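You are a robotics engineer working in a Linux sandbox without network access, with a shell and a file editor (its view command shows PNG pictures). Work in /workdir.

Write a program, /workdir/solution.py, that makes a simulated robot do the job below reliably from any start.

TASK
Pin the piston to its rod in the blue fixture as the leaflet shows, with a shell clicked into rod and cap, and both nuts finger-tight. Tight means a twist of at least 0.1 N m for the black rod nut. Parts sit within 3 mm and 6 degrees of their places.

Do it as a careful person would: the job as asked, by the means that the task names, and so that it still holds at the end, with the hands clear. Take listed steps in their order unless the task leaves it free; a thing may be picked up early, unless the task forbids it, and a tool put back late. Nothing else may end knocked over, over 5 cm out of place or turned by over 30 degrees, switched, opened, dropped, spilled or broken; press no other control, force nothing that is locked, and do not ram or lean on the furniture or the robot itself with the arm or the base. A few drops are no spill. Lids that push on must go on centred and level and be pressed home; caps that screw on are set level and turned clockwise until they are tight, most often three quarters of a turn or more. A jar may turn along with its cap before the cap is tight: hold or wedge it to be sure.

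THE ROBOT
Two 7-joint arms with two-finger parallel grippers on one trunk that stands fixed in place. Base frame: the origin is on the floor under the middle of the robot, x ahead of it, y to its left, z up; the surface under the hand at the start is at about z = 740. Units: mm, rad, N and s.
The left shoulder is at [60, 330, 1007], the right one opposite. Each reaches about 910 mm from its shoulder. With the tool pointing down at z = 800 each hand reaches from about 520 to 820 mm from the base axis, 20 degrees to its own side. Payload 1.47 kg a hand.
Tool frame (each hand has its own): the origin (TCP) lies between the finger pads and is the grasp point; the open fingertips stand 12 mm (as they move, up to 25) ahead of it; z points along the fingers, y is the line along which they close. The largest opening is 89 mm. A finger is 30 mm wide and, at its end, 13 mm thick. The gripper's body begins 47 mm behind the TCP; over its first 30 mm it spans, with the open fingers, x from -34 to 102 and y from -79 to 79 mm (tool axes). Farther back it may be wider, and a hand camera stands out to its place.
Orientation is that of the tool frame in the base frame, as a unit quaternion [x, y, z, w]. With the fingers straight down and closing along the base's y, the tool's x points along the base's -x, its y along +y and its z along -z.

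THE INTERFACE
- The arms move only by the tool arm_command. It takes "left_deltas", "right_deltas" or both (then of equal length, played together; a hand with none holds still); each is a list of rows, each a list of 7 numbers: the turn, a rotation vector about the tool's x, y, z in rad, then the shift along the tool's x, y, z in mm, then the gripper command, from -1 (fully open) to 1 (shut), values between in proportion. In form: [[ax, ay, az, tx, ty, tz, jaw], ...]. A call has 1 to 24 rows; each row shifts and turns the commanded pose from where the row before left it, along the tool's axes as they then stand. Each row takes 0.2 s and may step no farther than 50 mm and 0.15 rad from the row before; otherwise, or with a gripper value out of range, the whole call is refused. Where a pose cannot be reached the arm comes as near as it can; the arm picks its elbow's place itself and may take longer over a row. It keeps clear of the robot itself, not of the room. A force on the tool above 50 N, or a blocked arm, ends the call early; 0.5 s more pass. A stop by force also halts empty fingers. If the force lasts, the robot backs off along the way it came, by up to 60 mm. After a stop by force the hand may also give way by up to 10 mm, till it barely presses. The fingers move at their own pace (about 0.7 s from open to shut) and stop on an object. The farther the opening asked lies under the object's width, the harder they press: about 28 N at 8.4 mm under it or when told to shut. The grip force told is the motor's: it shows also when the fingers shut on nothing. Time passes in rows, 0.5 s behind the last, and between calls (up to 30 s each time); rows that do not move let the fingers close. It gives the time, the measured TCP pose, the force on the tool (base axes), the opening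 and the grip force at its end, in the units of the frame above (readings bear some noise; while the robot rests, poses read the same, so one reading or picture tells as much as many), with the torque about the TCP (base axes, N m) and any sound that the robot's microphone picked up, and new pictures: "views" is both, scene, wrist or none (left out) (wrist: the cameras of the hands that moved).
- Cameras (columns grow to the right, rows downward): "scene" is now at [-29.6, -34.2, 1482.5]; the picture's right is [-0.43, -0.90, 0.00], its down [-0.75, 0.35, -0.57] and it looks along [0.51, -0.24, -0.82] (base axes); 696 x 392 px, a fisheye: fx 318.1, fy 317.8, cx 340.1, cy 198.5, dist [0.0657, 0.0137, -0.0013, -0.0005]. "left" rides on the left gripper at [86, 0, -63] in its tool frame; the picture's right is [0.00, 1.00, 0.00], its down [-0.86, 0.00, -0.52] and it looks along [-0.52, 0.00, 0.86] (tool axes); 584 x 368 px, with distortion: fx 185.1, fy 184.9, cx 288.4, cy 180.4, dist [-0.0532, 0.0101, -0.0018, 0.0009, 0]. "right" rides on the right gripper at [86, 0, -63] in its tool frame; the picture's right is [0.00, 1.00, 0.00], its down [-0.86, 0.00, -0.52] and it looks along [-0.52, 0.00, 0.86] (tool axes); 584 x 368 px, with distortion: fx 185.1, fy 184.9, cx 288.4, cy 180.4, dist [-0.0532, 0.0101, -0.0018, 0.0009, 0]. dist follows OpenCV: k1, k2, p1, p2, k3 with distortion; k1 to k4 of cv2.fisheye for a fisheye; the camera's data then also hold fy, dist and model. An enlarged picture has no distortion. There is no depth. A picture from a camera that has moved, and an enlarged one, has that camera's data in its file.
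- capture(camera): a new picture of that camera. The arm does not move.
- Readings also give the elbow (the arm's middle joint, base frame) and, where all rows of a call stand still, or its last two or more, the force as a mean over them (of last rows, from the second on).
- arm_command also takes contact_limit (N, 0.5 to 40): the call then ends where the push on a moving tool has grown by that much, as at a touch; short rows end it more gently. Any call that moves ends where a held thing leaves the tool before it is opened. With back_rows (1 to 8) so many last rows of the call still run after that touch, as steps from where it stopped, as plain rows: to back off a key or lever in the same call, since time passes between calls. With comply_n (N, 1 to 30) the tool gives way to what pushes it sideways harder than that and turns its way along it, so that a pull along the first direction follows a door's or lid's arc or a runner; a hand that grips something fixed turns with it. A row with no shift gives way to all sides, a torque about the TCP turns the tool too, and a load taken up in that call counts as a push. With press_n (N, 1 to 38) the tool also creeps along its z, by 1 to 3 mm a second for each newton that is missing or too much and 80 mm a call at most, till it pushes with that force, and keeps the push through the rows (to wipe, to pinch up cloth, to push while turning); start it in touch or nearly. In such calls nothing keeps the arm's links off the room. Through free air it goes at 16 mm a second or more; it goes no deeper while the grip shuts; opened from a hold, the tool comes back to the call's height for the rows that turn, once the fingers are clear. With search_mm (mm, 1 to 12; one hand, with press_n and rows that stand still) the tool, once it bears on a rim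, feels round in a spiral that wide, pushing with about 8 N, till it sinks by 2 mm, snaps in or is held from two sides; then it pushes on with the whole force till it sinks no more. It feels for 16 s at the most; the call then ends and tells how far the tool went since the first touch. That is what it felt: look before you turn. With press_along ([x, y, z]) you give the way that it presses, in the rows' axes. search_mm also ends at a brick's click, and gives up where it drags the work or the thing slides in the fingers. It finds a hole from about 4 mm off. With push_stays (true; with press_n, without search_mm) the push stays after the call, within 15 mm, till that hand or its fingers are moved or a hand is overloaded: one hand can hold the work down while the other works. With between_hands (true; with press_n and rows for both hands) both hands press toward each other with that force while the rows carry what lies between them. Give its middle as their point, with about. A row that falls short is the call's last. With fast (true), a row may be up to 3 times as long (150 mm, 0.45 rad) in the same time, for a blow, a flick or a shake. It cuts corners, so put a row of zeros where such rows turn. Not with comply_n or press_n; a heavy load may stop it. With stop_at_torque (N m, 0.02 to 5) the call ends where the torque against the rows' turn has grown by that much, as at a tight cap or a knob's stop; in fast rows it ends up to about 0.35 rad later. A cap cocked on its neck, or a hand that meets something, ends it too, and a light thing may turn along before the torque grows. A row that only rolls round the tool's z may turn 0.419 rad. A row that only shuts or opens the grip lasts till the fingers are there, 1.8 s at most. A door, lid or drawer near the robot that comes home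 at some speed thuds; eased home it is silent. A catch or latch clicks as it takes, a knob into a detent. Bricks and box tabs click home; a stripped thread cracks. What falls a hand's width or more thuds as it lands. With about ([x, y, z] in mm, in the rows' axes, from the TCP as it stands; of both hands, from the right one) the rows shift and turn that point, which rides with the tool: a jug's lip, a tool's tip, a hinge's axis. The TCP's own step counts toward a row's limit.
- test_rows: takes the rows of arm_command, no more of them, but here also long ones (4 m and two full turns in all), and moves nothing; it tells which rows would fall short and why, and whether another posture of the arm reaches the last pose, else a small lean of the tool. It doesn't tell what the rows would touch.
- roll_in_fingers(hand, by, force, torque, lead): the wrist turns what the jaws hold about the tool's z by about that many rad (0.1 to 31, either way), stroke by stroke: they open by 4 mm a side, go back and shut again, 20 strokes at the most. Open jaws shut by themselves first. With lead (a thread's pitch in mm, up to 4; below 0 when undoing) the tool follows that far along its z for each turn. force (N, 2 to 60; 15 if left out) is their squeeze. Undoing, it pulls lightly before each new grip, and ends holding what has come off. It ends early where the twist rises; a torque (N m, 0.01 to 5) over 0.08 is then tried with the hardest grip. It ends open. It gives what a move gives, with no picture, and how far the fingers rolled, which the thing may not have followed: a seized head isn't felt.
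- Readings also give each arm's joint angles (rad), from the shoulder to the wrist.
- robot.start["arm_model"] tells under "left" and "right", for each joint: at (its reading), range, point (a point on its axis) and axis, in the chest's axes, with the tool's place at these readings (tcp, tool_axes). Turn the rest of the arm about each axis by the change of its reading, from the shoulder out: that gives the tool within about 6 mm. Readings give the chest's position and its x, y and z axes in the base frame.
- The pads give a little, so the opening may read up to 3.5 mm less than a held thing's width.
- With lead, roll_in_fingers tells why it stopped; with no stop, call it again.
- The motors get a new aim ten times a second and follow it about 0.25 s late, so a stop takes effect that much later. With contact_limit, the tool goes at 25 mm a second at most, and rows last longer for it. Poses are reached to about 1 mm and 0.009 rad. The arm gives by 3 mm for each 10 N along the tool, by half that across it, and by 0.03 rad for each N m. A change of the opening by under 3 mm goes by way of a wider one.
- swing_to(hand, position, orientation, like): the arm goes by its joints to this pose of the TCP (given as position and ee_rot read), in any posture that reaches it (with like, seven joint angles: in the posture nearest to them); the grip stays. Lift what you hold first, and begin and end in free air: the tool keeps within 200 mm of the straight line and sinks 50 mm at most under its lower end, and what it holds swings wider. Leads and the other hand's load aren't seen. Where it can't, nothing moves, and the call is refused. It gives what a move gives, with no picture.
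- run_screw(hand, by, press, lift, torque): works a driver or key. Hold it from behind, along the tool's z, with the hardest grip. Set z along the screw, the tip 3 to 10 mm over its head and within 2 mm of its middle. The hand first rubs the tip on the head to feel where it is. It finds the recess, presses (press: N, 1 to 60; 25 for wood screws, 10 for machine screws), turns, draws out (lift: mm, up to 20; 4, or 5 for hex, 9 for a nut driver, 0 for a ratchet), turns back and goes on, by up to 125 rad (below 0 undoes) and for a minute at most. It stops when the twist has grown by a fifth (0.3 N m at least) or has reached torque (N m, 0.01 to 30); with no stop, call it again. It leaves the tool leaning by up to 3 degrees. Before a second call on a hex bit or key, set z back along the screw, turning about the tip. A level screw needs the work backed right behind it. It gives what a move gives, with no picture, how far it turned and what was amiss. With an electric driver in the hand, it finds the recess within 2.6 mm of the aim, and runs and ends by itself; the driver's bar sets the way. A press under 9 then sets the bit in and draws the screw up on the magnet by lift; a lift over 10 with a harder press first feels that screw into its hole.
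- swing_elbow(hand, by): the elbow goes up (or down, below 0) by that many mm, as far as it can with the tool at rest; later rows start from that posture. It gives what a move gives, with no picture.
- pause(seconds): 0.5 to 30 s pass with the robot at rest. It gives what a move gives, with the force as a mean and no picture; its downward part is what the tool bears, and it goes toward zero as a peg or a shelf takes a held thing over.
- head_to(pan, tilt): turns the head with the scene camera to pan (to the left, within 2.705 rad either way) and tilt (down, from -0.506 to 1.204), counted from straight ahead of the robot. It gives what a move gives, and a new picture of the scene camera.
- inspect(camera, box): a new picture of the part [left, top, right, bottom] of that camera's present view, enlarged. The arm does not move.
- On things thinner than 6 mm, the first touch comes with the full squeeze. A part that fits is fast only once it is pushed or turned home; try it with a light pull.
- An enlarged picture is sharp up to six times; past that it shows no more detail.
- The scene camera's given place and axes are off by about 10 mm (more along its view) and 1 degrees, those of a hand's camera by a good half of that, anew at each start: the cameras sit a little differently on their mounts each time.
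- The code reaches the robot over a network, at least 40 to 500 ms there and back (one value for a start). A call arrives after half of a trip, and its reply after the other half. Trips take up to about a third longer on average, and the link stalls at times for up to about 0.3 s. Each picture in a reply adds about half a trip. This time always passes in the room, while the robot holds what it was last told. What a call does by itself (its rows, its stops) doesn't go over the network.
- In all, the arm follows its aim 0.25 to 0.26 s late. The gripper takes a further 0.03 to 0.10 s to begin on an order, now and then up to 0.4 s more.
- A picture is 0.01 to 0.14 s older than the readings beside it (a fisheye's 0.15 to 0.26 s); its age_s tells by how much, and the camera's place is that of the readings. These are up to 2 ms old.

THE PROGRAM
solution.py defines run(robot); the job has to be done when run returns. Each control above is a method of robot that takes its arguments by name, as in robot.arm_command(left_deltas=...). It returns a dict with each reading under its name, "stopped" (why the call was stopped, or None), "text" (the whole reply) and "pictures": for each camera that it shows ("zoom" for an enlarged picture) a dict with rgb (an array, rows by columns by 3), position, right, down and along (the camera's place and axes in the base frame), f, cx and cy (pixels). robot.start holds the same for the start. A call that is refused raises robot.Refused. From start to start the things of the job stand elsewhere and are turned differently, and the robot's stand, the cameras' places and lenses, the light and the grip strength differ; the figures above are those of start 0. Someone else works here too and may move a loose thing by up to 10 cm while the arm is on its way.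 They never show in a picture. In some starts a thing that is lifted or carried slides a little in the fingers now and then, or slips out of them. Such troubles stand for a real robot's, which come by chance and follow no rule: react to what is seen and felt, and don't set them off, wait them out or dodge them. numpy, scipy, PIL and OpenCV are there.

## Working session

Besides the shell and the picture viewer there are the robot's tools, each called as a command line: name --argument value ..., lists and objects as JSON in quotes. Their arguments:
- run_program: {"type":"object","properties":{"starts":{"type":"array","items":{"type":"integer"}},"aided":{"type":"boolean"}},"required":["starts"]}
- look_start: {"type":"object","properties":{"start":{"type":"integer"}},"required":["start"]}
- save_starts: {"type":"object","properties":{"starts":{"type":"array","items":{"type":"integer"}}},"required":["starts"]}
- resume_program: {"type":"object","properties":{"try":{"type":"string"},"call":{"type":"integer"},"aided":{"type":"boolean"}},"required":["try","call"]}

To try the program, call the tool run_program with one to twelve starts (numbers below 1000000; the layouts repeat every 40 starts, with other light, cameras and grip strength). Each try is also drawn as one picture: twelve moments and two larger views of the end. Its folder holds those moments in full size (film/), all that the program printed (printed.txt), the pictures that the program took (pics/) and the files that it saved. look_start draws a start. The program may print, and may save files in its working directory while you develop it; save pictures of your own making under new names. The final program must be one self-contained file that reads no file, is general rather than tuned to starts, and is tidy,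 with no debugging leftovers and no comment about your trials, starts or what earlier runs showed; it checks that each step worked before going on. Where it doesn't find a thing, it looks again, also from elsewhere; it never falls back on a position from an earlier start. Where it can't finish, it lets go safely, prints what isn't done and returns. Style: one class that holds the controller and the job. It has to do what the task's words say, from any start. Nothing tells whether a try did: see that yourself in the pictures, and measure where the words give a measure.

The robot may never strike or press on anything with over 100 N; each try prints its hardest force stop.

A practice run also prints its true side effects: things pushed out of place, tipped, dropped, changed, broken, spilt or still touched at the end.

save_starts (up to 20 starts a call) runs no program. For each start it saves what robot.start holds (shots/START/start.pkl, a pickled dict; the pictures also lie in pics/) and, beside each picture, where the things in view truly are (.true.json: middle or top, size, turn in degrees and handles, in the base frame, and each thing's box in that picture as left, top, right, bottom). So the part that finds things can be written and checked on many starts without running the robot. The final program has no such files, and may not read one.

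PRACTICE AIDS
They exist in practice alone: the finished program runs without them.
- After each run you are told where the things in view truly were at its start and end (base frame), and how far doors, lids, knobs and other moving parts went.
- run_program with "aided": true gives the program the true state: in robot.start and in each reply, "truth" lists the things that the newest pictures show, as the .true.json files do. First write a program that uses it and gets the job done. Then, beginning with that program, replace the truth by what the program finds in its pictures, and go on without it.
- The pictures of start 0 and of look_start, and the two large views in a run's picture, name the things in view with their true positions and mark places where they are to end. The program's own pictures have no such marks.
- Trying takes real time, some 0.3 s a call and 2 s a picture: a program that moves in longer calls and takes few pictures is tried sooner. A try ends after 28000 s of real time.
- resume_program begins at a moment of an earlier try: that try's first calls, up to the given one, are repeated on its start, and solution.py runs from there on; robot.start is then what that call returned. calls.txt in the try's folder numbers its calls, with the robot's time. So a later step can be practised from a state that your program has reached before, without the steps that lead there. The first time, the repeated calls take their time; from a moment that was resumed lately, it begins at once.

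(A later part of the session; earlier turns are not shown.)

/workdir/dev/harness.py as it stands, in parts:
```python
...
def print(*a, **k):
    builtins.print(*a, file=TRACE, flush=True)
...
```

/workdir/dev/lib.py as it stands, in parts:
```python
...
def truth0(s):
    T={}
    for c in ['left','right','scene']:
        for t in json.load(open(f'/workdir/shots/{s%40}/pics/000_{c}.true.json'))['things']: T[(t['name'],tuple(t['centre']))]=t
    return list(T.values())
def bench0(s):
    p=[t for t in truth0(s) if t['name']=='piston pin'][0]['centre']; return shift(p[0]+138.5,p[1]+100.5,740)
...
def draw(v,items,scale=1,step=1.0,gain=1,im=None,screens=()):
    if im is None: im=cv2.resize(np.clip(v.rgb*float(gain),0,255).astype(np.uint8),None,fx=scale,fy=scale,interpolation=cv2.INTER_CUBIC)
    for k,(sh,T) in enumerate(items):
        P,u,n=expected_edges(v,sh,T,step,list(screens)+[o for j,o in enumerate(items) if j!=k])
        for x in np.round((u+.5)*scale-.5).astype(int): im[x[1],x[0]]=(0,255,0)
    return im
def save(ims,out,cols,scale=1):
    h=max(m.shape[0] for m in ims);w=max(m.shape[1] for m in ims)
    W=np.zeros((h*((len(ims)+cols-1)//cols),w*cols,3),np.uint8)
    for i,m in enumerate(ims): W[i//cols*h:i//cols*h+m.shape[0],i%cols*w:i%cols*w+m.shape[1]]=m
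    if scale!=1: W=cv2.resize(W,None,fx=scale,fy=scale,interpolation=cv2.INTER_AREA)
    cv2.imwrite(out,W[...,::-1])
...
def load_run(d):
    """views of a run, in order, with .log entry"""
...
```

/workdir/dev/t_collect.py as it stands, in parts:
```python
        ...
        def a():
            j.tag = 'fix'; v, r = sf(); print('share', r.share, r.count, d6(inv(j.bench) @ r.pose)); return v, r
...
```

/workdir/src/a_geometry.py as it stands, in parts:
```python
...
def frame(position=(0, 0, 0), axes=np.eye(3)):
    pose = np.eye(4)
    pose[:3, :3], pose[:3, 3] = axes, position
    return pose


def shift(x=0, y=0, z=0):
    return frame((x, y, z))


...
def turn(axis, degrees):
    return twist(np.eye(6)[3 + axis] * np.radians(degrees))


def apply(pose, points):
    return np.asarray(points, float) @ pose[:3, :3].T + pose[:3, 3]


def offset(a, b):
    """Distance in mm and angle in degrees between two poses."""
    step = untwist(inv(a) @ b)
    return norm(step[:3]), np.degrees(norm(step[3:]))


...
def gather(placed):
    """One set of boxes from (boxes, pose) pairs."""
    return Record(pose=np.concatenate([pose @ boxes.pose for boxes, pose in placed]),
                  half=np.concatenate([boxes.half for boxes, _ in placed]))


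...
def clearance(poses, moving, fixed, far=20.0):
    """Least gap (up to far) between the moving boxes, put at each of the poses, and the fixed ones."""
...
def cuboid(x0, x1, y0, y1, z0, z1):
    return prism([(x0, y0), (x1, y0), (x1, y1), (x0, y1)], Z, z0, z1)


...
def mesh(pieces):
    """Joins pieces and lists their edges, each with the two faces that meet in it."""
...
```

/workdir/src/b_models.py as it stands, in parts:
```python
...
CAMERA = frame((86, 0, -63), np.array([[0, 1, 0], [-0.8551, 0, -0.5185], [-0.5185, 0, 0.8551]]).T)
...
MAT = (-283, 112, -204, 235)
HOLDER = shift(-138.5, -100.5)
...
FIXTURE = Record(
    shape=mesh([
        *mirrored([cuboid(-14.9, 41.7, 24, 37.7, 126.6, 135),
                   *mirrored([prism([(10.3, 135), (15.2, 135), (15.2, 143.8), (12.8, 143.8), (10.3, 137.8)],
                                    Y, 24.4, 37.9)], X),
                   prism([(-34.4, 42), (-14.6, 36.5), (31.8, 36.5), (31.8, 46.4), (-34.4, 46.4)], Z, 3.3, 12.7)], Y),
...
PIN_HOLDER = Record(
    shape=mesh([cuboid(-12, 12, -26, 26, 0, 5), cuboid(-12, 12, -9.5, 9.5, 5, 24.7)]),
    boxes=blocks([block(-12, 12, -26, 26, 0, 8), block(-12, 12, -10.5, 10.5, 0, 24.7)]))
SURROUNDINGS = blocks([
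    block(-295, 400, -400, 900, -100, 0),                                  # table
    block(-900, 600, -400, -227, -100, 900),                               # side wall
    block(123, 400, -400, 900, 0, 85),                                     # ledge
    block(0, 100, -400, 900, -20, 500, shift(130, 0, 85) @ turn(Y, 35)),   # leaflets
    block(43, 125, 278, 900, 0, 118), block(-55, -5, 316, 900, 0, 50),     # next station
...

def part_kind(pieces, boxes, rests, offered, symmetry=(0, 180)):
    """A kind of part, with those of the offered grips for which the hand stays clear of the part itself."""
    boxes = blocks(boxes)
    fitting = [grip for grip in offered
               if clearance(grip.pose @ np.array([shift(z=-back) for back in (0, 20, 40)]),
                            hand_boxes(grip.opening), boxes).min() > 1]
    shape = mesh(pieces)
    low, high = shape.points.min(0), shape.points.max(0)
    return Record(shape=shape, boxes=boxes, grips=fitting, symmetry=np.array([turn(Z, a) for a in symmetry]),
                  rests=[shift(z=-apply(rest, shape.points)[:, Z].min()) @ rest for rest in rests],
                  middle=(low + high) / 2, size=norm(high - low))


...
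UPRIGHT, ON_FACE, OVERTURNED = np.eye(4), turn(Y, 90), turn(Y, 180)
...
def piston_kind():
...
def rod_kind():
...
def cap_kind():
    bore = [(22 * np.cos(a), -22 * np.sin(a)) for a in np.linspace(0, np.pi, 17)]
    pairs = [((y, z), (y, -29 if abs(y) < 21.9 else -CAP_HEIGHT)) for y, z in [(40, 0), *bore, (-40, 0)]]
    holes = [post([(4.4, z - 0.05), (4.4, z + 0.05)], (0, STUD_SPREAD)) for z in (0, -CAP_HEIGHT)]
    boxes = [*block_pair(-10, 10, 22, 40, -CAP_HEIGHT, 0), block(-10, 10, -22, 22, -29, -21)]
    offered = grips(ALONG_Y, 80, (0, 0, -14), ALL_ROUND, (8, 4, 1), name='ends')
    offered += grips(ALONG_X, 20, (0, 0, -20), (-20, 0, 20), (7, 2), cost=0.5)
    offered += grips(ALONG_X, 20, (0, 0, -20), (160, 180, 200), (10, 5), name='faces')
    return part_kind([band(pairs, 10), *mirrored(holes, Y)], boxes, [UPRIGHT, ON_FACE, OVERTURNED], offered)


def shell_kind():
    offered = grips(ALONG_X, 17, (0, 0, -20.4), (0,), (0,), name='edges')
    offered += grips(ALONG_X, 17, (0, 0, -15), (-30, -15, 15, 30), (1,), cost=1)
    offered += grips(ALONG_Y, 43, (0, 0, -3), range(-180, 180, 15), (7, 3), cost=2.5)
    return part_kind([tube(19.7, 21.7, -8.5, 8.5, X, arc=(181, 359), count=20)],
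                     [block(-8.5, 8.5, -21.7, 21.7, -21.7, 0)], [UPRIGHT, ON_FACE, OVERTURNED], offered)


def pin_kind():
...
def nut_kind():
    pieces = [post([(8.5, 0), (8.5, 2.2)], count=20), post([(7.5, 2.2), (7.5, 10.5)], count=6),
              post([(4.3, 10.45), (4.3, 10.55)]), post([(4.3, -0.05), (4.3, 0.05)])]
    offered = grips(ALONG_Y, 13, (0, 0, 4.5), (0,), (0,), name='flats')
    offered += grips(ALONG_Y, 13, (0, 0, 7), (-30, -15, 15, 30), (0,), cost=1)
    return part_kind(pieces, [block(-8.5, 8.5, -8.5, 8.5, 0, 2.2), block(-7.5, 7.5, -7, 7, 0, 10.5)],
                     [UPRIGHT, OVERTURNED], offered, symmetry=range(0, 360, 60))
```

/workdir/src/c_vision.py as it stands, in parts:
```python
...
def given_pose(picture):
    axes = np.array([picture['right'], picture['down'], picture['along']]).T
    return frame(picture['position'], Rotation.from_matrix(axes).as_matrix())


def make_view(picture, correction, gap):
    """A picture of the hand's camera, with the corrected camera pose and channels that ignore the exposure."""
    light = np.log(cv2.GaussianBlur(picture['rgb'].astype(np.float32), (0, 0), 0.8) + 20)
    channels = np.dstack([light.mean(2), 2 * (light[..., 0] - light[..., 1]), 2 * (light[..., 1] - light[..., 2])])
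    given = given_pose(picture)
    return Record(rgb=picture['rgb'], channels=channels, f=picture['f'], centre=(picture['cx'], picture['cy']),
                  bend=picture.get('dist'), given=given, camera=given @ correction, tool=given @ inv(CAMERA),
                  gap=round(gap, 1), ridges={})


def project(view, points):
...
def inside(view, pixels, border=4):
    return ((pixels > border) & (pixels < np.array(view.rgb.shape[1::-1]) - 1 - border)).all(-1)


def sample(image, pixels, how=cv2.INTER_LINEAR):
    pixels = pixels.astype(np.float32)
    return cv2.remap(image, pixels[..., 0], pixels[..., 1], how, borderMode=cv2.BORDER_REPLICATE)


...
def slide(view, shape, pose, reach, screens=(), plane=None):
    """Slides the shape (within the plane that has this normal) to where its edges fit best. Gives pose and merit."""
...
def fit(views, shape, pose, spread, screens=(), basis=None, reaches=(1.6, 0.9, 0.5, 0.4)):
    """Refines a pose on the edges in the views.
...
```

```bash
cd /workdir && cat > /tmp/o1.py <<'E'
exec(open('/workdir/dev/lib.py').read())
ims=[]
for d in ['008_start0','009_start14']:
    V=load_run('runs/'+d)
    for v in V:
        if v.tag=='over': ims.append(v.rgb); print(v.rgb.shape,v.f,v.centre)
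save(ims,'/tmp/o.png',4,0.7)
for t in truth0(0): print(t)
E
python3 /tmp/o1.py
```

```text
(372, 584, 3) 726.3 (129.0, 217.1)
(372, 584, 3) 727.0 (546.5, 219.1)
(372, 584, 3) 558.2 (149.7, 467.1)
(372, 584, 3) 556.6 (512.7, 469.7)
(372, 584, 3) 750.1 (109.2, 211.8)
(372, 584, 3) 736.7 (522.9, 213.5)
(372, 584, 3) 578.5 (133.2, 467.3)
(372, 584, 3) 569.2 (497.7, 462.7)
{'name': 'piston', 'centre': [338.0, -302.0, 765.0], 'size': [72.0, 72.0, 50.0], 'yaw': -79.0, 'tilt': 0, 'foot_top_z': [740.0, 790.0]}
{'name': 'connecting rod', 'centre': [494.0, -71.0, 750.0], 'size': [80.0, 20.0, 177.0], 'yaw': -96.0, 'tilt': 90, 'foot_top_z': [740.0, 760.0], 'box': [251, 168, 280, 222]}
{'name': 'piston pin', 'centre': [410.0, -371.0, 767.0], 'size': [18.0, 18.0, 56.0], 'yaw': -90.0, 'tilt': 90, 'foot_top_z': [758.0, 776.0]}
{'name': 'rod cap', 'centre': [378.0, -176.0, 754.0], 'size': [80.0, 20.0, 29.0], 'yaw': 71.0, 'tilt': 0, 'foot_top_z': [740.0, 769.0], 'box': [303, 207, 320, 220]}
{'name': 'bearing shell', 'centre': [361.0, -74.0, 750.0], 'size': [43.0, 17.0, 21.0], 'yaw': -72.0, 'tilt': 0, 'foot_top_z': [740.0, 761.0], 'box': [277, 224, 294, 239]}
{'name': 'bearing shell', 'centre': [316.0, -109.0, 750.0], 'size': [43.0, 17.0, 21.0], 'yaw': -90.0, 'tilt': 0, 'foot_top_z': [740.0, 761.0], 'box': [295, 234, 313, 248]}
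{'name': 'black rod nut', 'centre': [293.0, -183.0, 745.0], 'size': [17.0, 17.0, 11.0], 'yaw': -175.0, 'tilt': 0, 'foot_top_z': [740.0, 751.0]}
{'name': 'black rod nut', 'centre': [488.0, -158.0, 745.0], 'size': [17.0, 17.0, 11.0], 'yaw': -92.0, 'tilt': 0, 'foot_top_z': [740.0, 751.0]}
{'name': 'air line plug', 'centre': [380.0, 28.0, 746.0], 'size': [13.0, 15.0, 38.0], 'yaw': 90.0, 'tilt': 90, 'foot_top_z': [740.0, 753.0], 'box': [240, 238, 254, 247]}
{'name': 'air line plug', 'centre': [420.0, 28.0, 746.0], 'size': [13.0, 15.0, 38.0], 'yaw': 90.0, 'tilt': 90, 'foot_top_z': [740.0, 753.0], 'box': [235, 226, 250, 235]}
{'name': 'air line plug', 'centre': [340.0, 28.0, 746.0], 'size': [13.0, 15.0, 38.0], 'yaw': 90.0, 'tilt': 90, 'foot_top_z': [740.0, 753.0], 'box': [244, 251, 259, 259]}
{'name': 'air line plug', 'centre': [460.0, 28.0, 746.0], 'size': [13.0, 15.0, 38.0], 'yaw': 90.0, 'tilt': 90, 'foot_top_z': [740.0, 753.0], 'box': [231, 214, 246, 222]}
{'name': 'air line plug', 'centre': [300.0, 28.0, 746.0], 'size': [13.0, 15.0, 38.0], 'yaw': 90.0, 'tilt': 90, 'foot_top_z': [740.0, 753.0], 'box': [248, 264, 263, 273]}
```

View /tmp/o.png

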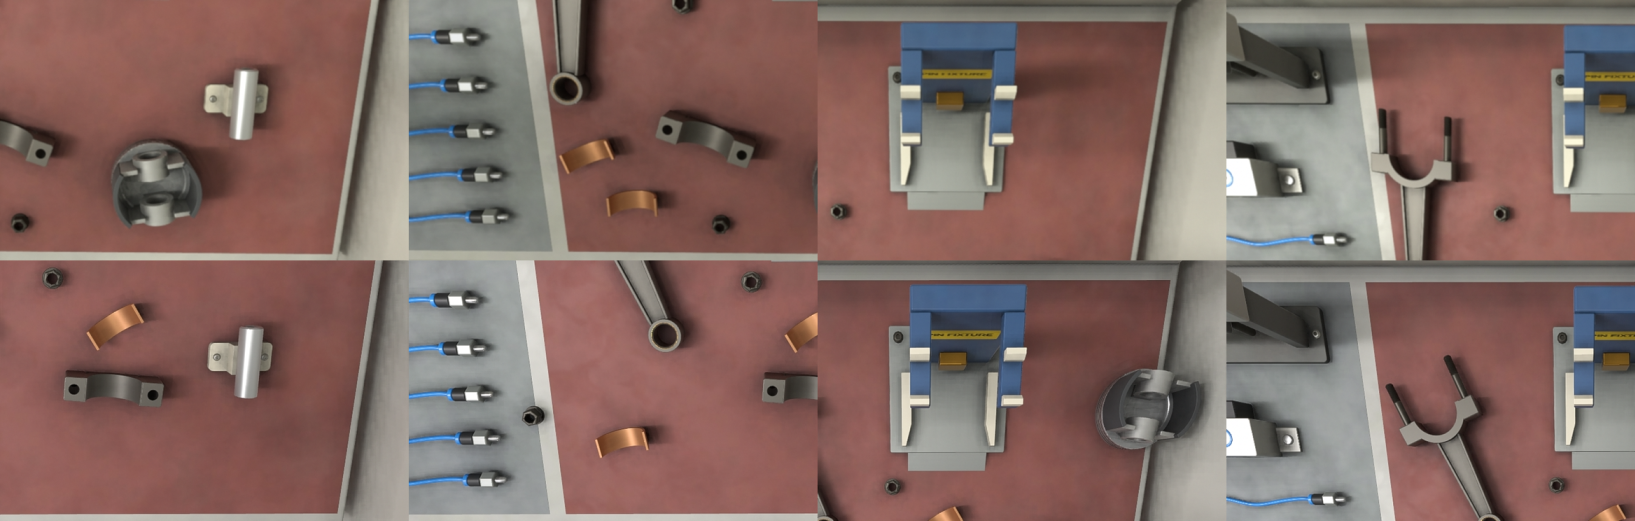

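```bash
cd /workdir && cat >> dev/lib.py <<'E'
KINDS=None
def kinds():
    global KINDS
    if KINDS is None: KINDS=dict(piston=piston_kind(), rod=rod_kind(), pin=pin_kind(), cap=cap_kind(), shell=shell_kind(), nut=nut_kind())
    return KINDS
NAMES={'piston':'piston','connecting rod':'rod','piston pin':'pin','rod cap':'cap','bearing shell':'shell','black rod nut':'nut'}
def true_parts(things):
    out=[]
    for t in things:
        if t['name'] not in NAMES: continue
        n=NAMES[t['name']]; k=kinds()[n]; c=np.array(t['centre'])
        if n=='pin': T=frame(c)
        elif n=='rod':
            T=turn(Z,t['yaw']+90)@k.rests[0]; T=shift(*(c-apply(T,k.middle))[:2],740)@T
        else: T=shift(c[0],c[1],740)@turn(Z,t['yaw']+90)@k.rests[0]
        out.append((n,T))
    return out
E
cat > /tmp/o2.py <<'E'
exec(open('/workdir/dev/lib.py').read())
def sil(v,sh,T):
    m=np.zeros(v.rgb.shape[:2],np.uint8)
    for tri in np.round(project(v,apply(T,sh.points))).astype(np.int32)[sh.faces]: cv2.fillConvexPoly(m,tri,1)
    return cv2.erode(m,np.ones((3,3)))>0
for d in ['008_start0','008_start20','008_start30','008_start11','009_start14','009_start18','009_start38','009_start37']:
    V=[v for v in load_run('runs/'+d) if v.tag=='over']; s=int(d.split('start')[1]); B=V[0].log['bench']
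    acc={}
    for n,T in true_parts(truth0(s)):
        for v in V: acc.setdefault(n,[]).append(v.channels[sil(v,kinds()[n].shape,T)])
    for n,b in dict(mat=(-200,0,-190,-130),line=(-280,0,238,245),grey=(-280,0,255,270),plate=(-35,-10,-20,20)).items():
        for v in V: acc.setdefault(n,[]).append(v.channels[sil(v,mesh([cuboid(*b,0,.1)]),B)])
    print(d,' '.join(f"{n}{np.median(np.concatenate(a),0)}" for n,a in sorted(acc.items())).replace('  ',' ').replace('[ ','['))
for s in range(40):
    o=[(n,(inv(bench0(s))@T@frame(kinds()[n].middle))[:2,3].round()) for n,T in true_parts(truth0(s))]
    print(s,len(o),[(n,*p) for n,p in o if p[1]>222 or p[1]<-165 or p[0]>60],end='; ')
E
python3 /tmp/o2.py | sed 's/np.float64//g'
```

```text
008_start0 cap[4.59 0.08 0.19] grey[5.01 -0.06 0.09] line[5.25 0.01 0.13] mat[4.79 0.75 0.17] nut[4.1 0.2 0.21] pin[5.19 0.01 0.11] piston[4.6 0.  0.12] plate[5.23 -0.04 0.11] rod[4.9 0.06 0.16] shell[4.64 0.69 0.7 ]
008_start20 cap[4.62 0.04 0.17] grey[5.14 -0.1  0.06] line[5.39 -0.04 0.1 ] mat[4.72 0.7 0.16] nut[4.12 0.1 0.18] pin[5.15 -0.05 0.09] piston[4.92 -0.04 0.07] plate[5.12 -0.08 0.1 ] rod[4.67 0.03 0.17] shell[4.8 0.62 0.69]
008_start30 cap[4.61 -0.  -0.03] grey[5.15 -0.13 -0.14] line[5.37 -0.07 -0.1 ] mat[4.69 0.66 -0.05] nut[3.99 0.13 0. ] pin[5.13 -0.05 -0.1 ] piston[4.48 -0.07 -0.11] plate[5.11 -0.11 -0.1 ] rod[4.97 -0.02 -0.06] shell[4.77 0.61 0.47]
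008_start11 cap[4.86 0.11 0.13] grey[5.24 0.  0.04] line[5.51 0.06 0.08] mat[4.84 0.81 0.13] nut[4.22 0.33 0.17] pin[5.25 0.06 0.06] piston[4.79 0.06 0.07] plate[5.29 0.03 0.08] rod[5.03 0.13 0.13] shell[4.88 0.74 0.66]
009_start14 cap[4.57 0.08 0.13] grey[5.18 -0.05 0.02] line[5.43 0.01 0.06] mat[4.71 0.73 0.1 ] nut[4.32 0.12 0.14] pin[5.13 0.01 0.04] piston[4.54 0.01 0.03] plate[5.19 -0.02 0.06] rod[4.96 0.07 0.11] shell[4.82 0.69 0.64]
009_start18 cap[4.5 0.04 0.15] grey[5.21 -0.1  0.04] line[5.47 -0.03 0.08] mat[4.73 0.7 0.13] nut[4.46 0.08 0.16] pin[5.13 -0.03 0.06] piston[4.86 -0.04 0.06] plate[5.22 -0.07 0.09] rod[4.89 0.04 0.15] shell[4.84 0.65 0.66]
009_start38 cap[4.41 0.03 0.03] grey[5.13 -0.08 -0.05] line[5.38 -0.02 -0.01] mat[4.79 0.71 0.03] nut[4.1 0.23 0.09] pin[5.25 -0.  -0.02] piston[4.54 -0.03 -0.03] plate[5.18 -0.06 -0.02] rod[4.86 0.03 0.03] shell[4.83 0.66 0.57]
009_start37 cap[4.7 0.09 0.11] grey[5.14 -0.05 0.02] line[5.39 0.02 0.06] mat[4.73 0.76 0.11] nut[4.13 0.24 0.15] pin[5.13 0.01 0.03] piston[4.64 0.01 0.04] plate[5.22 -0.02 0.05] rod[4.86 0.08 0.11] shell[4.82 0.68 0.62]
0 8 []; 1 8 [('cap', (68.0), (78.0))]; 2 8 [('nut', (-152.0), (240.0))]; 3 8 []; 4 8 [('cap', (-76.0), (224.0))]; 5 8 [('nut', (-136.0), (230.0))]; 6 8 []; 7 8 [('shell', (-216.0), (240.0))]; 8 8 [('nut', (-124.0), (-170.0))]; 9 8 [('shell', (-214.0), (226.0)), ('nut', (-44.0), (238.0))]; 10 8 []; 11 8 [('cap', (-20.0), (262.0))]; 12 8 [('piston', (-122.0), (-190.0)), ('shell', (-252.0), (228.0))]; 13 8 []; 14 8 [('piston', (-2.0), (-184.0)), ('nut', (-190.0), (250.0))]; 15 8 [('nut', (-58.0), (-166.0))]; 16 8 []; 17 8 []; 18 8 [('nut', (-18.0), (264.0))]; 19 8 [('cap', (-176.0), (226.0))]; 20 8 [('shell', (-258.0), (226.0)), ('nut', (16.0), (292.0)), ('nut', (66.0), (74.0))];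 21 8 []; 22 8 [('cap', (-22.0), (274.0))]; 23 8 [('shell', (-252.0), (230.0))]; 24 8 [('nut', (76.0), (134.0))]; 25 8 [('cap', (-6.0), (252.0))]; 26 8 []; 27 8 [('cap', (66.0), (-142.0)), ('nut', (-106.0), (-178.0))]; 28 8 [('shell', (-110.0), (230.0)), ('nut', (-64.0), (-168.0))]; 29 8 []; 30 8 [('nut', (-250.0), (240.0)), ('nut', (86.0), (84.0))]; 31 8 []; 32 8 [('cap', (-130.0), (-168.0))]; 33 8 [('shell', (-130.0), (242.0))]; 34 8 [('cap', (2.0), (226.0))]; 35 8 [('cap', (-62.0), (240.0))]; 36 7 []; 37 8 [('shell', (-134.0), (228.0))]; 38 8 [('cap', (-246.0), (256.0))]; 39 8 [('shell', (-202.0), (226.0))]; 
```

```bash
cd /workdir && cat >> src/c_vision.py <<'E'


def join_views(views):
    """One picture made of enlarged ones that were taken from the same place."""
    f = max(view.f for view in views)
    corners = np.concatenate([(np.array([(0, 0), view.rgb.shape[1::-1]]) - view.centre) * f / view.f for view in views])
    centre, size = -corners.min(0), tuple(np.ptp(corners, axis=0).astype(int).tolist())
    total = 0
    for view in views:
        scale = f / view.f
        rows, columns = (np.minimum(np.arange(n), np.arange(n)[::-1]) + 1e-3 for n in view.rgb.shape[:2])
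        weighted = np.dstack([view.rgb, np.ones(view.rgb.shape[:2])]) * np.minimum(rows[:, None], columns)[..., None]
        total = total + cv2.warpAffine(weighted, np.c_[scale * np.eye(2), centre - scale * np.array(view.centre)], size)
    rgb = (total[..., :3] / np.maximum(total[..., 3:], 1e-6)).astype(np.uint8)
    return Record(**{**vars(views[0]), 'rgb': rgb, 'channels': colour_channels(rgb), 'f': f, 'centre': centre,
                     'ridges': {}})


def silhouette(view, shape, pose, grow=0):
    mask = np.zeros(view.rgb.shape[:2], np.uint8)
    for corners in np.round(project(view, apply(pose, shape.points))).astype(np.int32)[shape.faces]:
        cv2.fillConvexPoly(mask, corners, 1)
    return cv2.dilate(mask, np.ones((2 * grow + 1,) * 2)) > 0


def on_plane(view, pixels, level):
    """Where the rays through the pixels meet a level plane."""
    rays = np.insert((pixels - view.centre) / view.f, 2, 1, axis=-1) @ view.camera[:3, :3].T
    return view.camera[:3, 3] + rays * (level - view.camera[Z, 3]) / np.minimum(rays[..., 2:], -1e-3)


def colour_maps(view, bench):
    """Where steel and copper stand out against the table, whose colours run in stripes along x, and where it shows."""
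    xs, ys = np.arange(MAT[0] + 4, MAT[1], 4), np.arange(-300, 340)
    pixels = project(view, apply(bench, np.stack(np.broadcast_arrays(xs, ys[:, None], 0), -1)))
    seen = inside(view, pixels) & sample(view.rgb, pixels).any(-1)
    stripes = np.ma.median(np.ma.array(sample(view.channels, pixels), mask=np.dstack([~seen] * 3)), 1).filled(0)
    mat = np.median(stripes[(ys > MAT[2]) & (ys < MAT[3]) & seen.any(1)], 0)
    places = apply(inv(bench), on_plane(view, np.dstack(np.indices(view.rgb.shape[:2])[::-1]), bench[Z, 3]))
    table = stripes[np.clip(places[..., Y] - ys[0], 0, len(ys) - 1).astype(int)]
    shown = ((places[..., X] > MAT[0]) & (places[..., X] < MAT[1]) & (places[..., Y] > MAT[2])
             & (places[..., Y] < ys[-1]) & view.rgb.any(-1))
    light, red, yellow = np.moveaxis(view.channels - mat, -1, 0)
    plain = (table[..., 1] > mat[1] - 0.15) | (view.channels[..., 0] < table[..., 0] - 0.3)
    return dict(steel=shown & plain & (red < -0.35), copper=shown & (red > -0.4) & (yellow > 0.27), shown=shown)


def judge(view, kind, pose, maps, screens):
    """Fits a part that stands on something level, and rates how well its edges and its colour are borne out."""
    result = fit([view], kind.shape, pose, (3, 3, 0.2, 0.2, 0.2, 6), lambda _: screens, reaches=(3, 2, 1.3, 1))
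    body = silhouette(view, kind.shape, result.pose)
    rim = (cv2.dilate(body.astype(np.uint8), np.ones((13, 13))) > 0) & ~body
    colour, shown = maps[kind.colour], maps['shown']
    cover = (colour & body).sum() / max((shown & body).sum(), 0.5 * body.sum(), 1)
    result.merit = result.share * cover * (1 - (colour & rim).sum() / max((shown & rim).sum(), 1))
    return result


def candidates(view, kind, maps, screens, level):
    """Likely poses of a part on the table, in any of the ways that it can rest."""
    size = kind.size * view.f / (view.camera[Z, 3] - level)
    density = cv2.blur(maps[kind.colour].astype(np.float32), (int(0.6 * size),) * 2)
    for _ in range(kind.spots):
        row, column = np.unravel_index(density.argmax(), density.shape)
        if density[row, column] < 0.05:
            return
        cv2.circle(density, (int(column), int(row)), int(0.6 * size), 0, -1)
        for rank, rest in enumerate(kind.rests):
            middle = apply(rest, kind.middle)
            spot = on_plane(view, np.array([column, row]), level + middle[Z]) - (0, 0, middle[Z])
            tries = [slide(view, kind.shape, frame(spot) @ turn(Z, yaw) @ shift(*-middle[:2]) @ rest, 0.3 * kind.size,
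                           screens, plane=np.eye(3)[Z]) for yaw in headings(kind, rest, min(15, 900 / kind.size))]
            for pose, _ in sorted(tries, key=lambda found: -found[1])[:2]:
                yield pose, rank
E
python3 - <<'E'
import re
p='/workdir/src/c_vision.py'; s=open(p).read()
s=s.replace('''def make_view(picture, correction, gap):
    """A picture of the hand's camera, with the corrected camera pose and channels that ignore the exposure."""
    light = np.log(cv2.GaussianBlur(picture['rgb'].astype(np.float32), (0, 0), 0.8) + 20)
    channels = np.dstack([light.mean(2), 2 * (light[..., 0] - light[..., 1]), 2 * (light[..., 1] - light[..., 2])])
    given = given_pose(picture)
    return Record(rgb=picture['rgb'], channels=channels, f=picture['f'], centre=(picture['cx'], picture['cy']),
                  bend=picture.get('dist'), given=given, camera=given @ correction, tool=given @ inv(CAMERA),
                  gap=round(gap, 1), ridges={})
''','''def colour_channels(rgb):
    """Brightness, redness and yellowness, on scales that make differences independent of the exposure."""
    light = np.log(cv2.GaussianBlur(rgb.astype(np.float32), (0, 0), 0.8) + 20)
    return np.dstack([light.mean(2), 2 * (light[..., 0] - light[..., 1]), 2 * (light[..., 1] - light[..., 2])])


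def make_view(picture, correction, gap):
    """A picture of the hand's camera, with the corrected camera pose."""
    given = given_pose(picture)
    return Record(rgb=picture['rgb'], channels=colour_channels(picture['rgb']), f=picture['f'],
                  centre=(picture['cx'], picture['cy']), bend=picture.get('dist'), given=given,
                  camera=given @ correction, tool=given @ inv(CAMERA), gap=round(gap, 1), ridges={})
''')
open(p,'w').write(s)
p='/workdir/src/b_models.py'; s=open(p).read()
s=s.replace("def part_kind(pieces, boxes, rests, offered, symmetry=(0, 180)):","def part_kind(pieces, boxes, rests, offered, symmetry=(0, 180), colour='steel', spots=3):")
s=s.replace("middle=(low + high) / 2, size=norm(high - low))\n","""middle=(low + high) / 2, size=norm(high - low), colour=colour, spots=spots)


def headings(kind, rest, step):
    \"\"\"The turns about the vertical that give a part, resting this way, all of its different poses.\"\"\"
    span = 360 / len(kind.symmetry) if abs(rest[Z, Z]) > 0.9 else 360
    return np.linspace(0, span, int(np.ceil(span / step)), endpoint=False)
""")
s=s.replace("[UPRIGHT, ON_FACE, OVERTURNED], offered)\n\n\ndef pin_kind","[UPRIGHT, ON_FACE, OVERTURNED], offered,\n                     colour='copper')\n\n\ndef pin_kind")
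s=s.replace("[UPRIGHT, OVERTURNED], offered, symmetry=range(0, 360, 60))","[UPRIGHT, OVERTURNED], offered, symmetry=range(0, 360, 60), spots=12)")
open(p,'w').write(s)
E
cat > /tmp/o3.py <<'E'
exec(open('/workdir/dev/lib.py').read())
K=kinds(); ims=[]
for d in sys.argv[1:]:
    V=[v for v in load_run('runs/'+d) if v.tag=='over'][:4]; s=int(d.split('start')[1]); B=V[0].log['bench']
    t0=time.time(); v=join_views(V); maps=colour_maps(v,B)
    screens=[(FIXTURE.shape,B),(PIN_HOLDER.shape,B@HOLDER)]
    def cover(sh,T):
        m=~silhouette(v,sh,T,3)
        for k in maps: maps[k]&=m
    cover(*screens[0])
    TP=true_parts(truth0(s)); line=''
    r=judge(v,K['pin'],B@HOLDER@shift(z=27),maps,screens); line+=f' pin {r.merit:.2f}/{r.share:.2f}'; screens.append((K['pin'].shape,r.pose)); cover(*screens[-1]); cover(*screens[1])
    m0={k:a.copy() for k,a in maps.items()}
    for n,c in (('piston',1),('rod',1),('cap',1),('shell',2),('nut',2)):
        R=[]
        for pose,rank in candidates(v,K[n],maps,screens,740):
            if clearance(shift(z=8)@pose,K[n].boxes,gather([(SURROUNDINGS,B)]))<-4: continue
            r=judge(v,K[n],pose,maps,screens); r.rank=rank; r.merit*=0.85 if rank else 1; R.append(r)
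        for i in range(c):
            R.sort(key=lambda r:-r.merit); r=R[0]
            e=min((offset(T@S,r.pose) for m,T in TP if m==n for S in K[n].symmetry),key=lambda e:e[0]+e[1])
            same=[q for q in R if norm(apply(q.pose,K[n].middle)-apply(r.pose,K[n].middle))<K[n].size/2]
            R=[q for q in R if not any(q is z for z in same)]
            line+=f" | {n} {r.merit:.2f}/{r.share:.2f} e{e[0]:.1f},{e[1]:.0f} alt {max([q.merit for q in same if q.rank!=r.rank]+[0]):.2f}"
            screens.append((K[n].shape,r.pose)); cover(*screens[-1])
        line+=f' next {max([q.merit for q in R]+[0]):.2f}'
    print(d,f'{time.time()-t0:.1f}s',line)
    ims.append(draw(v,screens)); ims.append(np.dstack([m0['copper']*255,m0['steel']*255,m0['shown']*80]).astype(np.uint8))
save(ims[:4],'/tmp/o.png',2,0.7)
E
python3 /tmp/o3.py 008_start11 008_start20 008_start0 008_start30 009_start14 009_start18 009_start38 009_start37
```

```text
Traceback (most recent call last):
  File "/tmp/o3.py", line 20, in <module>
    R.sort(key=lambda r:-r.merit); r=R[0]
                                     ~^^^
IndexError: list index out of range
```

View /tmp/o.png

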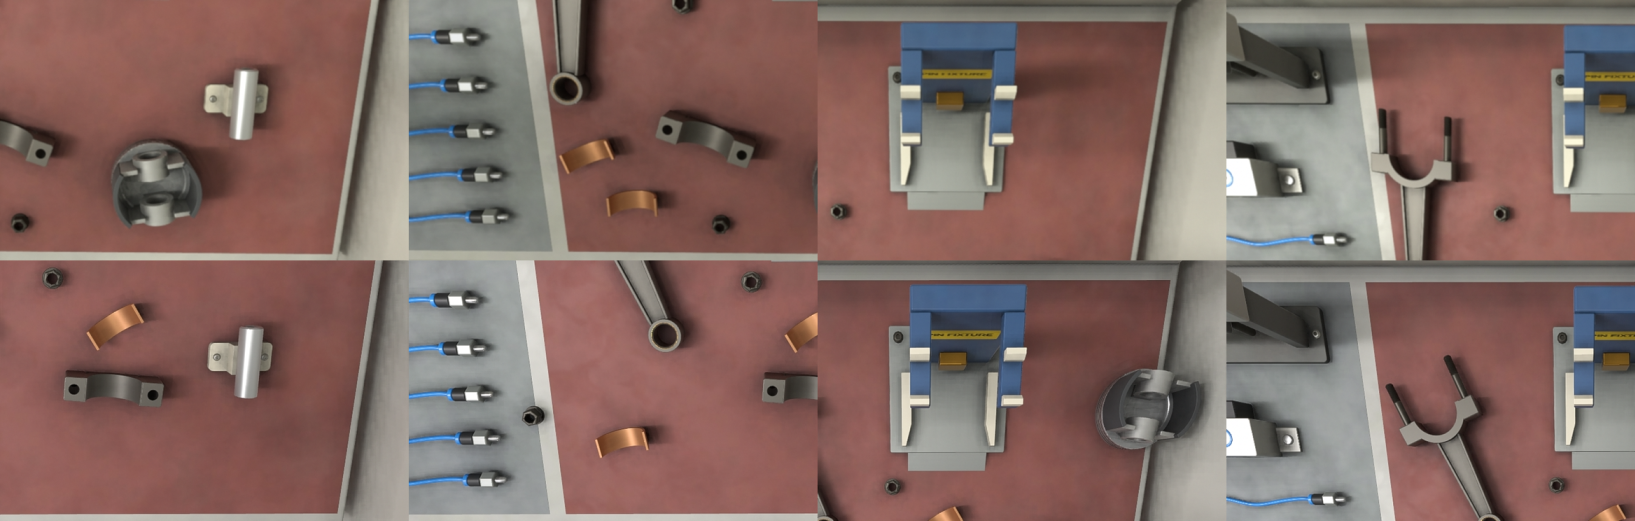

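```bash
cd /workdir && sed -i 's/            R.sort(key=lambda r:-r.merit); r=R\[0\]/            if not R: line+=f" | {n} NONE"; continue\n            R.sort(key=lambda r:-r.merit); r=R[0]/' /tmp/o3.py && python3 /tmp/o3.py 008_start11 008_start20
```

```text
008_start11 7.2s  pin 0.50/0.76 | piston 0.05/0.20 e245.0,79 alt 0.00 next 0.00 | rod 0.62/0.83 e2.5,0 alt 0.00 next 0.00 | cap NONE next 0.00 | shell 0.83/0.93 e1.4,1 alt 0.25 | shell 0.80/0.93 e1.2,1 alt 0.16 next 0.00 | nut 0.03/0.09 e326.6,180 alt 0.02 | nut 0.00/0.12 e329.7,3 alt 0.00 next 0.00
008_start20 8.0s  pin 0.54/0.81 | piston 0.36/0.75 e0.3,0 alt 0.00 next 0.05 | rod 0.73/0.93 e0.9,0 alt 0.00 next 0.00 | cap 0.65/0.89 e0.7,0 alt 0.28 next 0.11 | shell 0.92/0.97 e0.4,0 alt 0.23 | shell 0.83/0.96 e0.9,1 alt 0.29 next 0.00 | nut 0.03/0.13 e93.4,180 alt 0.03 | nut 0.03/0.11 e89.9,20 alt 0.02 next 0.02
```

View /tmp/o.png

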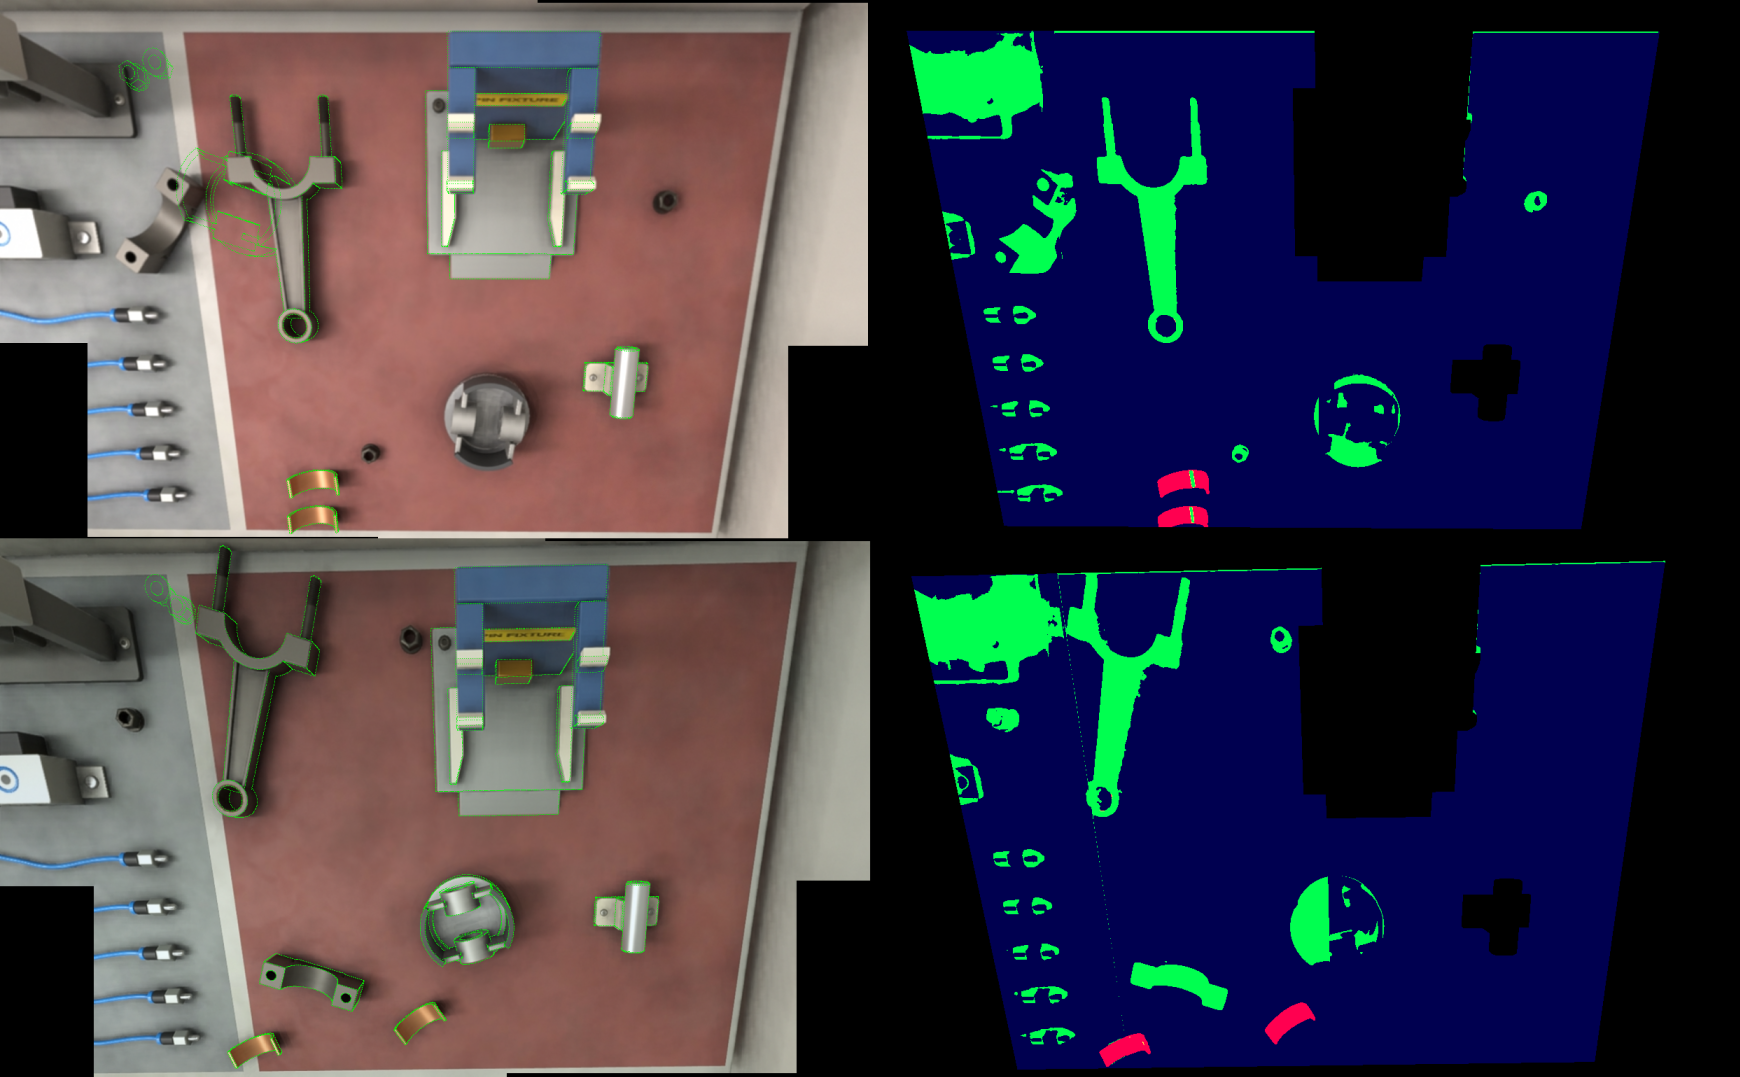

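```bash
cd /workdir && python3 - <<'E'
p='/workdir/src/c_vision.py'; s=open(p).read()
a=s.index('def colour_maps'); b=s.index('def judge')
s=s[:a]+'''def colour_maps(view, bench):
    """Where steel and copper stand out against the table, and where they could."""
    pixels = np.dstack(np.indices(view.rgb.shape[:2])[::-1])
    x, y, _ = np.moveaxis(apply(inv(bench), on_plane(view, pixels, bench[Z, 3])), -1, 0)
    free = (view.rgb.any(-1) & (x > MAT[0] + 2) & (x < MAT[1] - 2) & (y > MAT[2] + 2)
            & (y < np.where(abs(x) < 43, 316, 276)))
    on_mat, beside = free & (y < MAT[3] - 2), free & (y > MAT[3] + 18)
    mat = np.median(view.channels[on_mat & (view.channels[..., 1] > 0.4)], 0)
    light, red, yellow = np.moveaxis(view.channels - mat, -1, 0)
    dark = light < (np.median(light[beside]) if beside.any() else 0.4) - 0.25
    copper = free & (red > -0.4) & (yellow > 0.27)
    shown = on_mat | (free & dark) | copper
    return dict(steel=shown & (red < -0.35), copper=copper, shown=shown)


'''+s[b:]
s=s.replace("(1 - (colour & rim).sum() / max((shown & rim).sum(), 1))","(1 - (colour & rim).sum() / max(rim.sum(), 1))")
s=s.replace("""    density = cv2.blur(maps[kind.colour].astype(np.float32), (int(0.6 * size),) * 2)
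""","""    near, around = (cv2.blur(maps[kind.colour].astype(np.float32), (int(share * size),) * 2) for share in (0.6, 1.4))
    density = near - around
""").replace("if density[row, column] < 0.05:","if density[row, column] < 0.04:")
open(p,'w').write(s)
E
python3 /tmp/o3.py 008_start11 008_start20 008_start0 008_start30 009_start14 009_start18 009_start38 009_start37
```

```text
008_start11 10.8s  pin 0.50/0.76 | piston 0.64/0.68 e1.6,1 alt 0.00 next 0.04 | rod 0.68/0.83 e2.6,0 alt 0.00 next 0.00 | cap 0.08/0.21 e80.3,38 alt 0.04 next 0.01 | shell 0.82/0.93 e1.4,1 alt 0.15 | shell 0.79/0.93 e1.2,1 alt 0.17 next 0.00 | nut 0.61/0.87 e2.1,6 alt 0.38 | nut 0.54/0.85 e1.6,2 alt 0.37 next 0.23
008_start20 8.7s  pin 0.54/0.81 | piston 0.73/0.75 e0.3,0 alt 0.00 next 0.11 | rod 0.76/0.93 e0.9,0 alt 0.00 next 0.08 | cap 0.65/0.89 e0.7,0 alt 0.29 next 0.12 | shell 0.91/0.97 e0.4,0 alt 0.24 | shell 0.90/0.96 e0.9,1 alt 0.32 next 0.00 | nut 0.65/0.85 e0.9,3 alt 0.39 | nut 0.62/0.91 e1.3,2 alt 0.39 next 0.16
008_start0 14.9s  pin 0.49/0.77 | piston 0.73/0.76 e0.2,0 alt 0.00 next 0.07 | rod 0.32/0.52 e0.7,2 alt 0.00 next 0.05 | cap 0.65/0.82 e0.3,0 alt 0.33 next 0.06 | shell 0.89/0.97 e1.1,0 alt 0.16 | shell 0.83/0.88 e1.1,1 alt 0.37 next 0.00 | nut 0.60/0.75 e1.0,1 alt 0.51 | nut 0.58/0.81 e0.4,0 alt 0.40 next 0.11
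008_start30 11.8s  pin 0.52/0.77 | piston 0.81/0.83 e1.9,0 alt 0.00 next 0.08 | rod 0.72/0.87 e1.2,0 alt 0.00 next 0.07 | cap 0.68/0.81 e0.7,0 alt 0.31 next 0.18 | shell 0.82/0.96 e1.1,0 alt 0.27 | shell 0.81/0.87 e1.3,0 alt 0.17 next 0.00 | nut 0.83/0.87 e1.6,2 alt 0.51 | nut 0.56/0.91 e1.8,0 alt 0.29 next 0.11
009_start14 13.2s  pin 0.54/0.81 | piston 0.78/0.81 e0.3,0 alt 0.00 next 0.04 | rod 0.72/0.86 e1.1,0 alt 0.00 next 0.09 | cap 0.76/0.93 e0.5,0 alt 0.33 next 0.15 | shell 0.94/1.00 e0.5,0 alt 0.33 | shell 0.88/0.95 e0.2,1 alt 0.22 next 0.09 | nut 0.84/0.88 e0.7,2 alt 0.55 | nut 0.56/0.94 e10.4,180 alt 0.52 next 0.16
009_start18 10.5s  pin 0.55/0.81 | piston 0.77/0.80 e2.1,1 alt 0.00 next 0.06 | rod 0.71/0.87 e1.2,0 alt 0.00 next 0.00 | cap 0.88/0.94 e1.1,0 alt 0.42 next 0.12 | shell 0.88/0.95 e1.8,0 alt 0.22 | shell 0.80/0.97 e1.5,0 alt 0.24 next 0.00 | nut 0.72/0.89 e2.0,0 alt 0.47 | nut 0.59/0.85 e1.2,1 alt 0.52 next 0.09
009_start38 13.0s  pin 0.56/0.84 | piston 0.76/0.79 e0.9,1 alt 0.00 next 0.05 | rod 0.74/0.90 e0.7,0 alt 0.00 next 0.26 | cap 0.54/0.89 e1.1,0 alt 0.25 next 0.24 | shell 0.89/0.97 e0.7,0 alt 0.12 | shell 0.83/0.96 e0.9,0 alt 0.39 next 0.02 | nut 0.61/0.89 e1.1,1 alt 0.44 | nut 0.54/0.85 e1.3,2 alt 0.43 next 0.33
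009_start37 15.5s  pin 0.52/0.79 | piston 0.73/0.75 e1.7,1 alt 0.00 next 0.02 | rod 0.73/0.84 e2.2,0 alt 0.00 next 0.05 | cap 0.68/0.84 e2.4,0 alt 0.34 next 0.07 | shell 0.87/0.94 e2.0,0 alt 0.17 | shell 0.65/0.80 e2.6,1 alt 0.33 next 0.00 | nut 0.61/0.85 e1.0,7 alt 0.34 | nut 0.58/0.82 e2.1,0 alt 0.28 next 0.08
```

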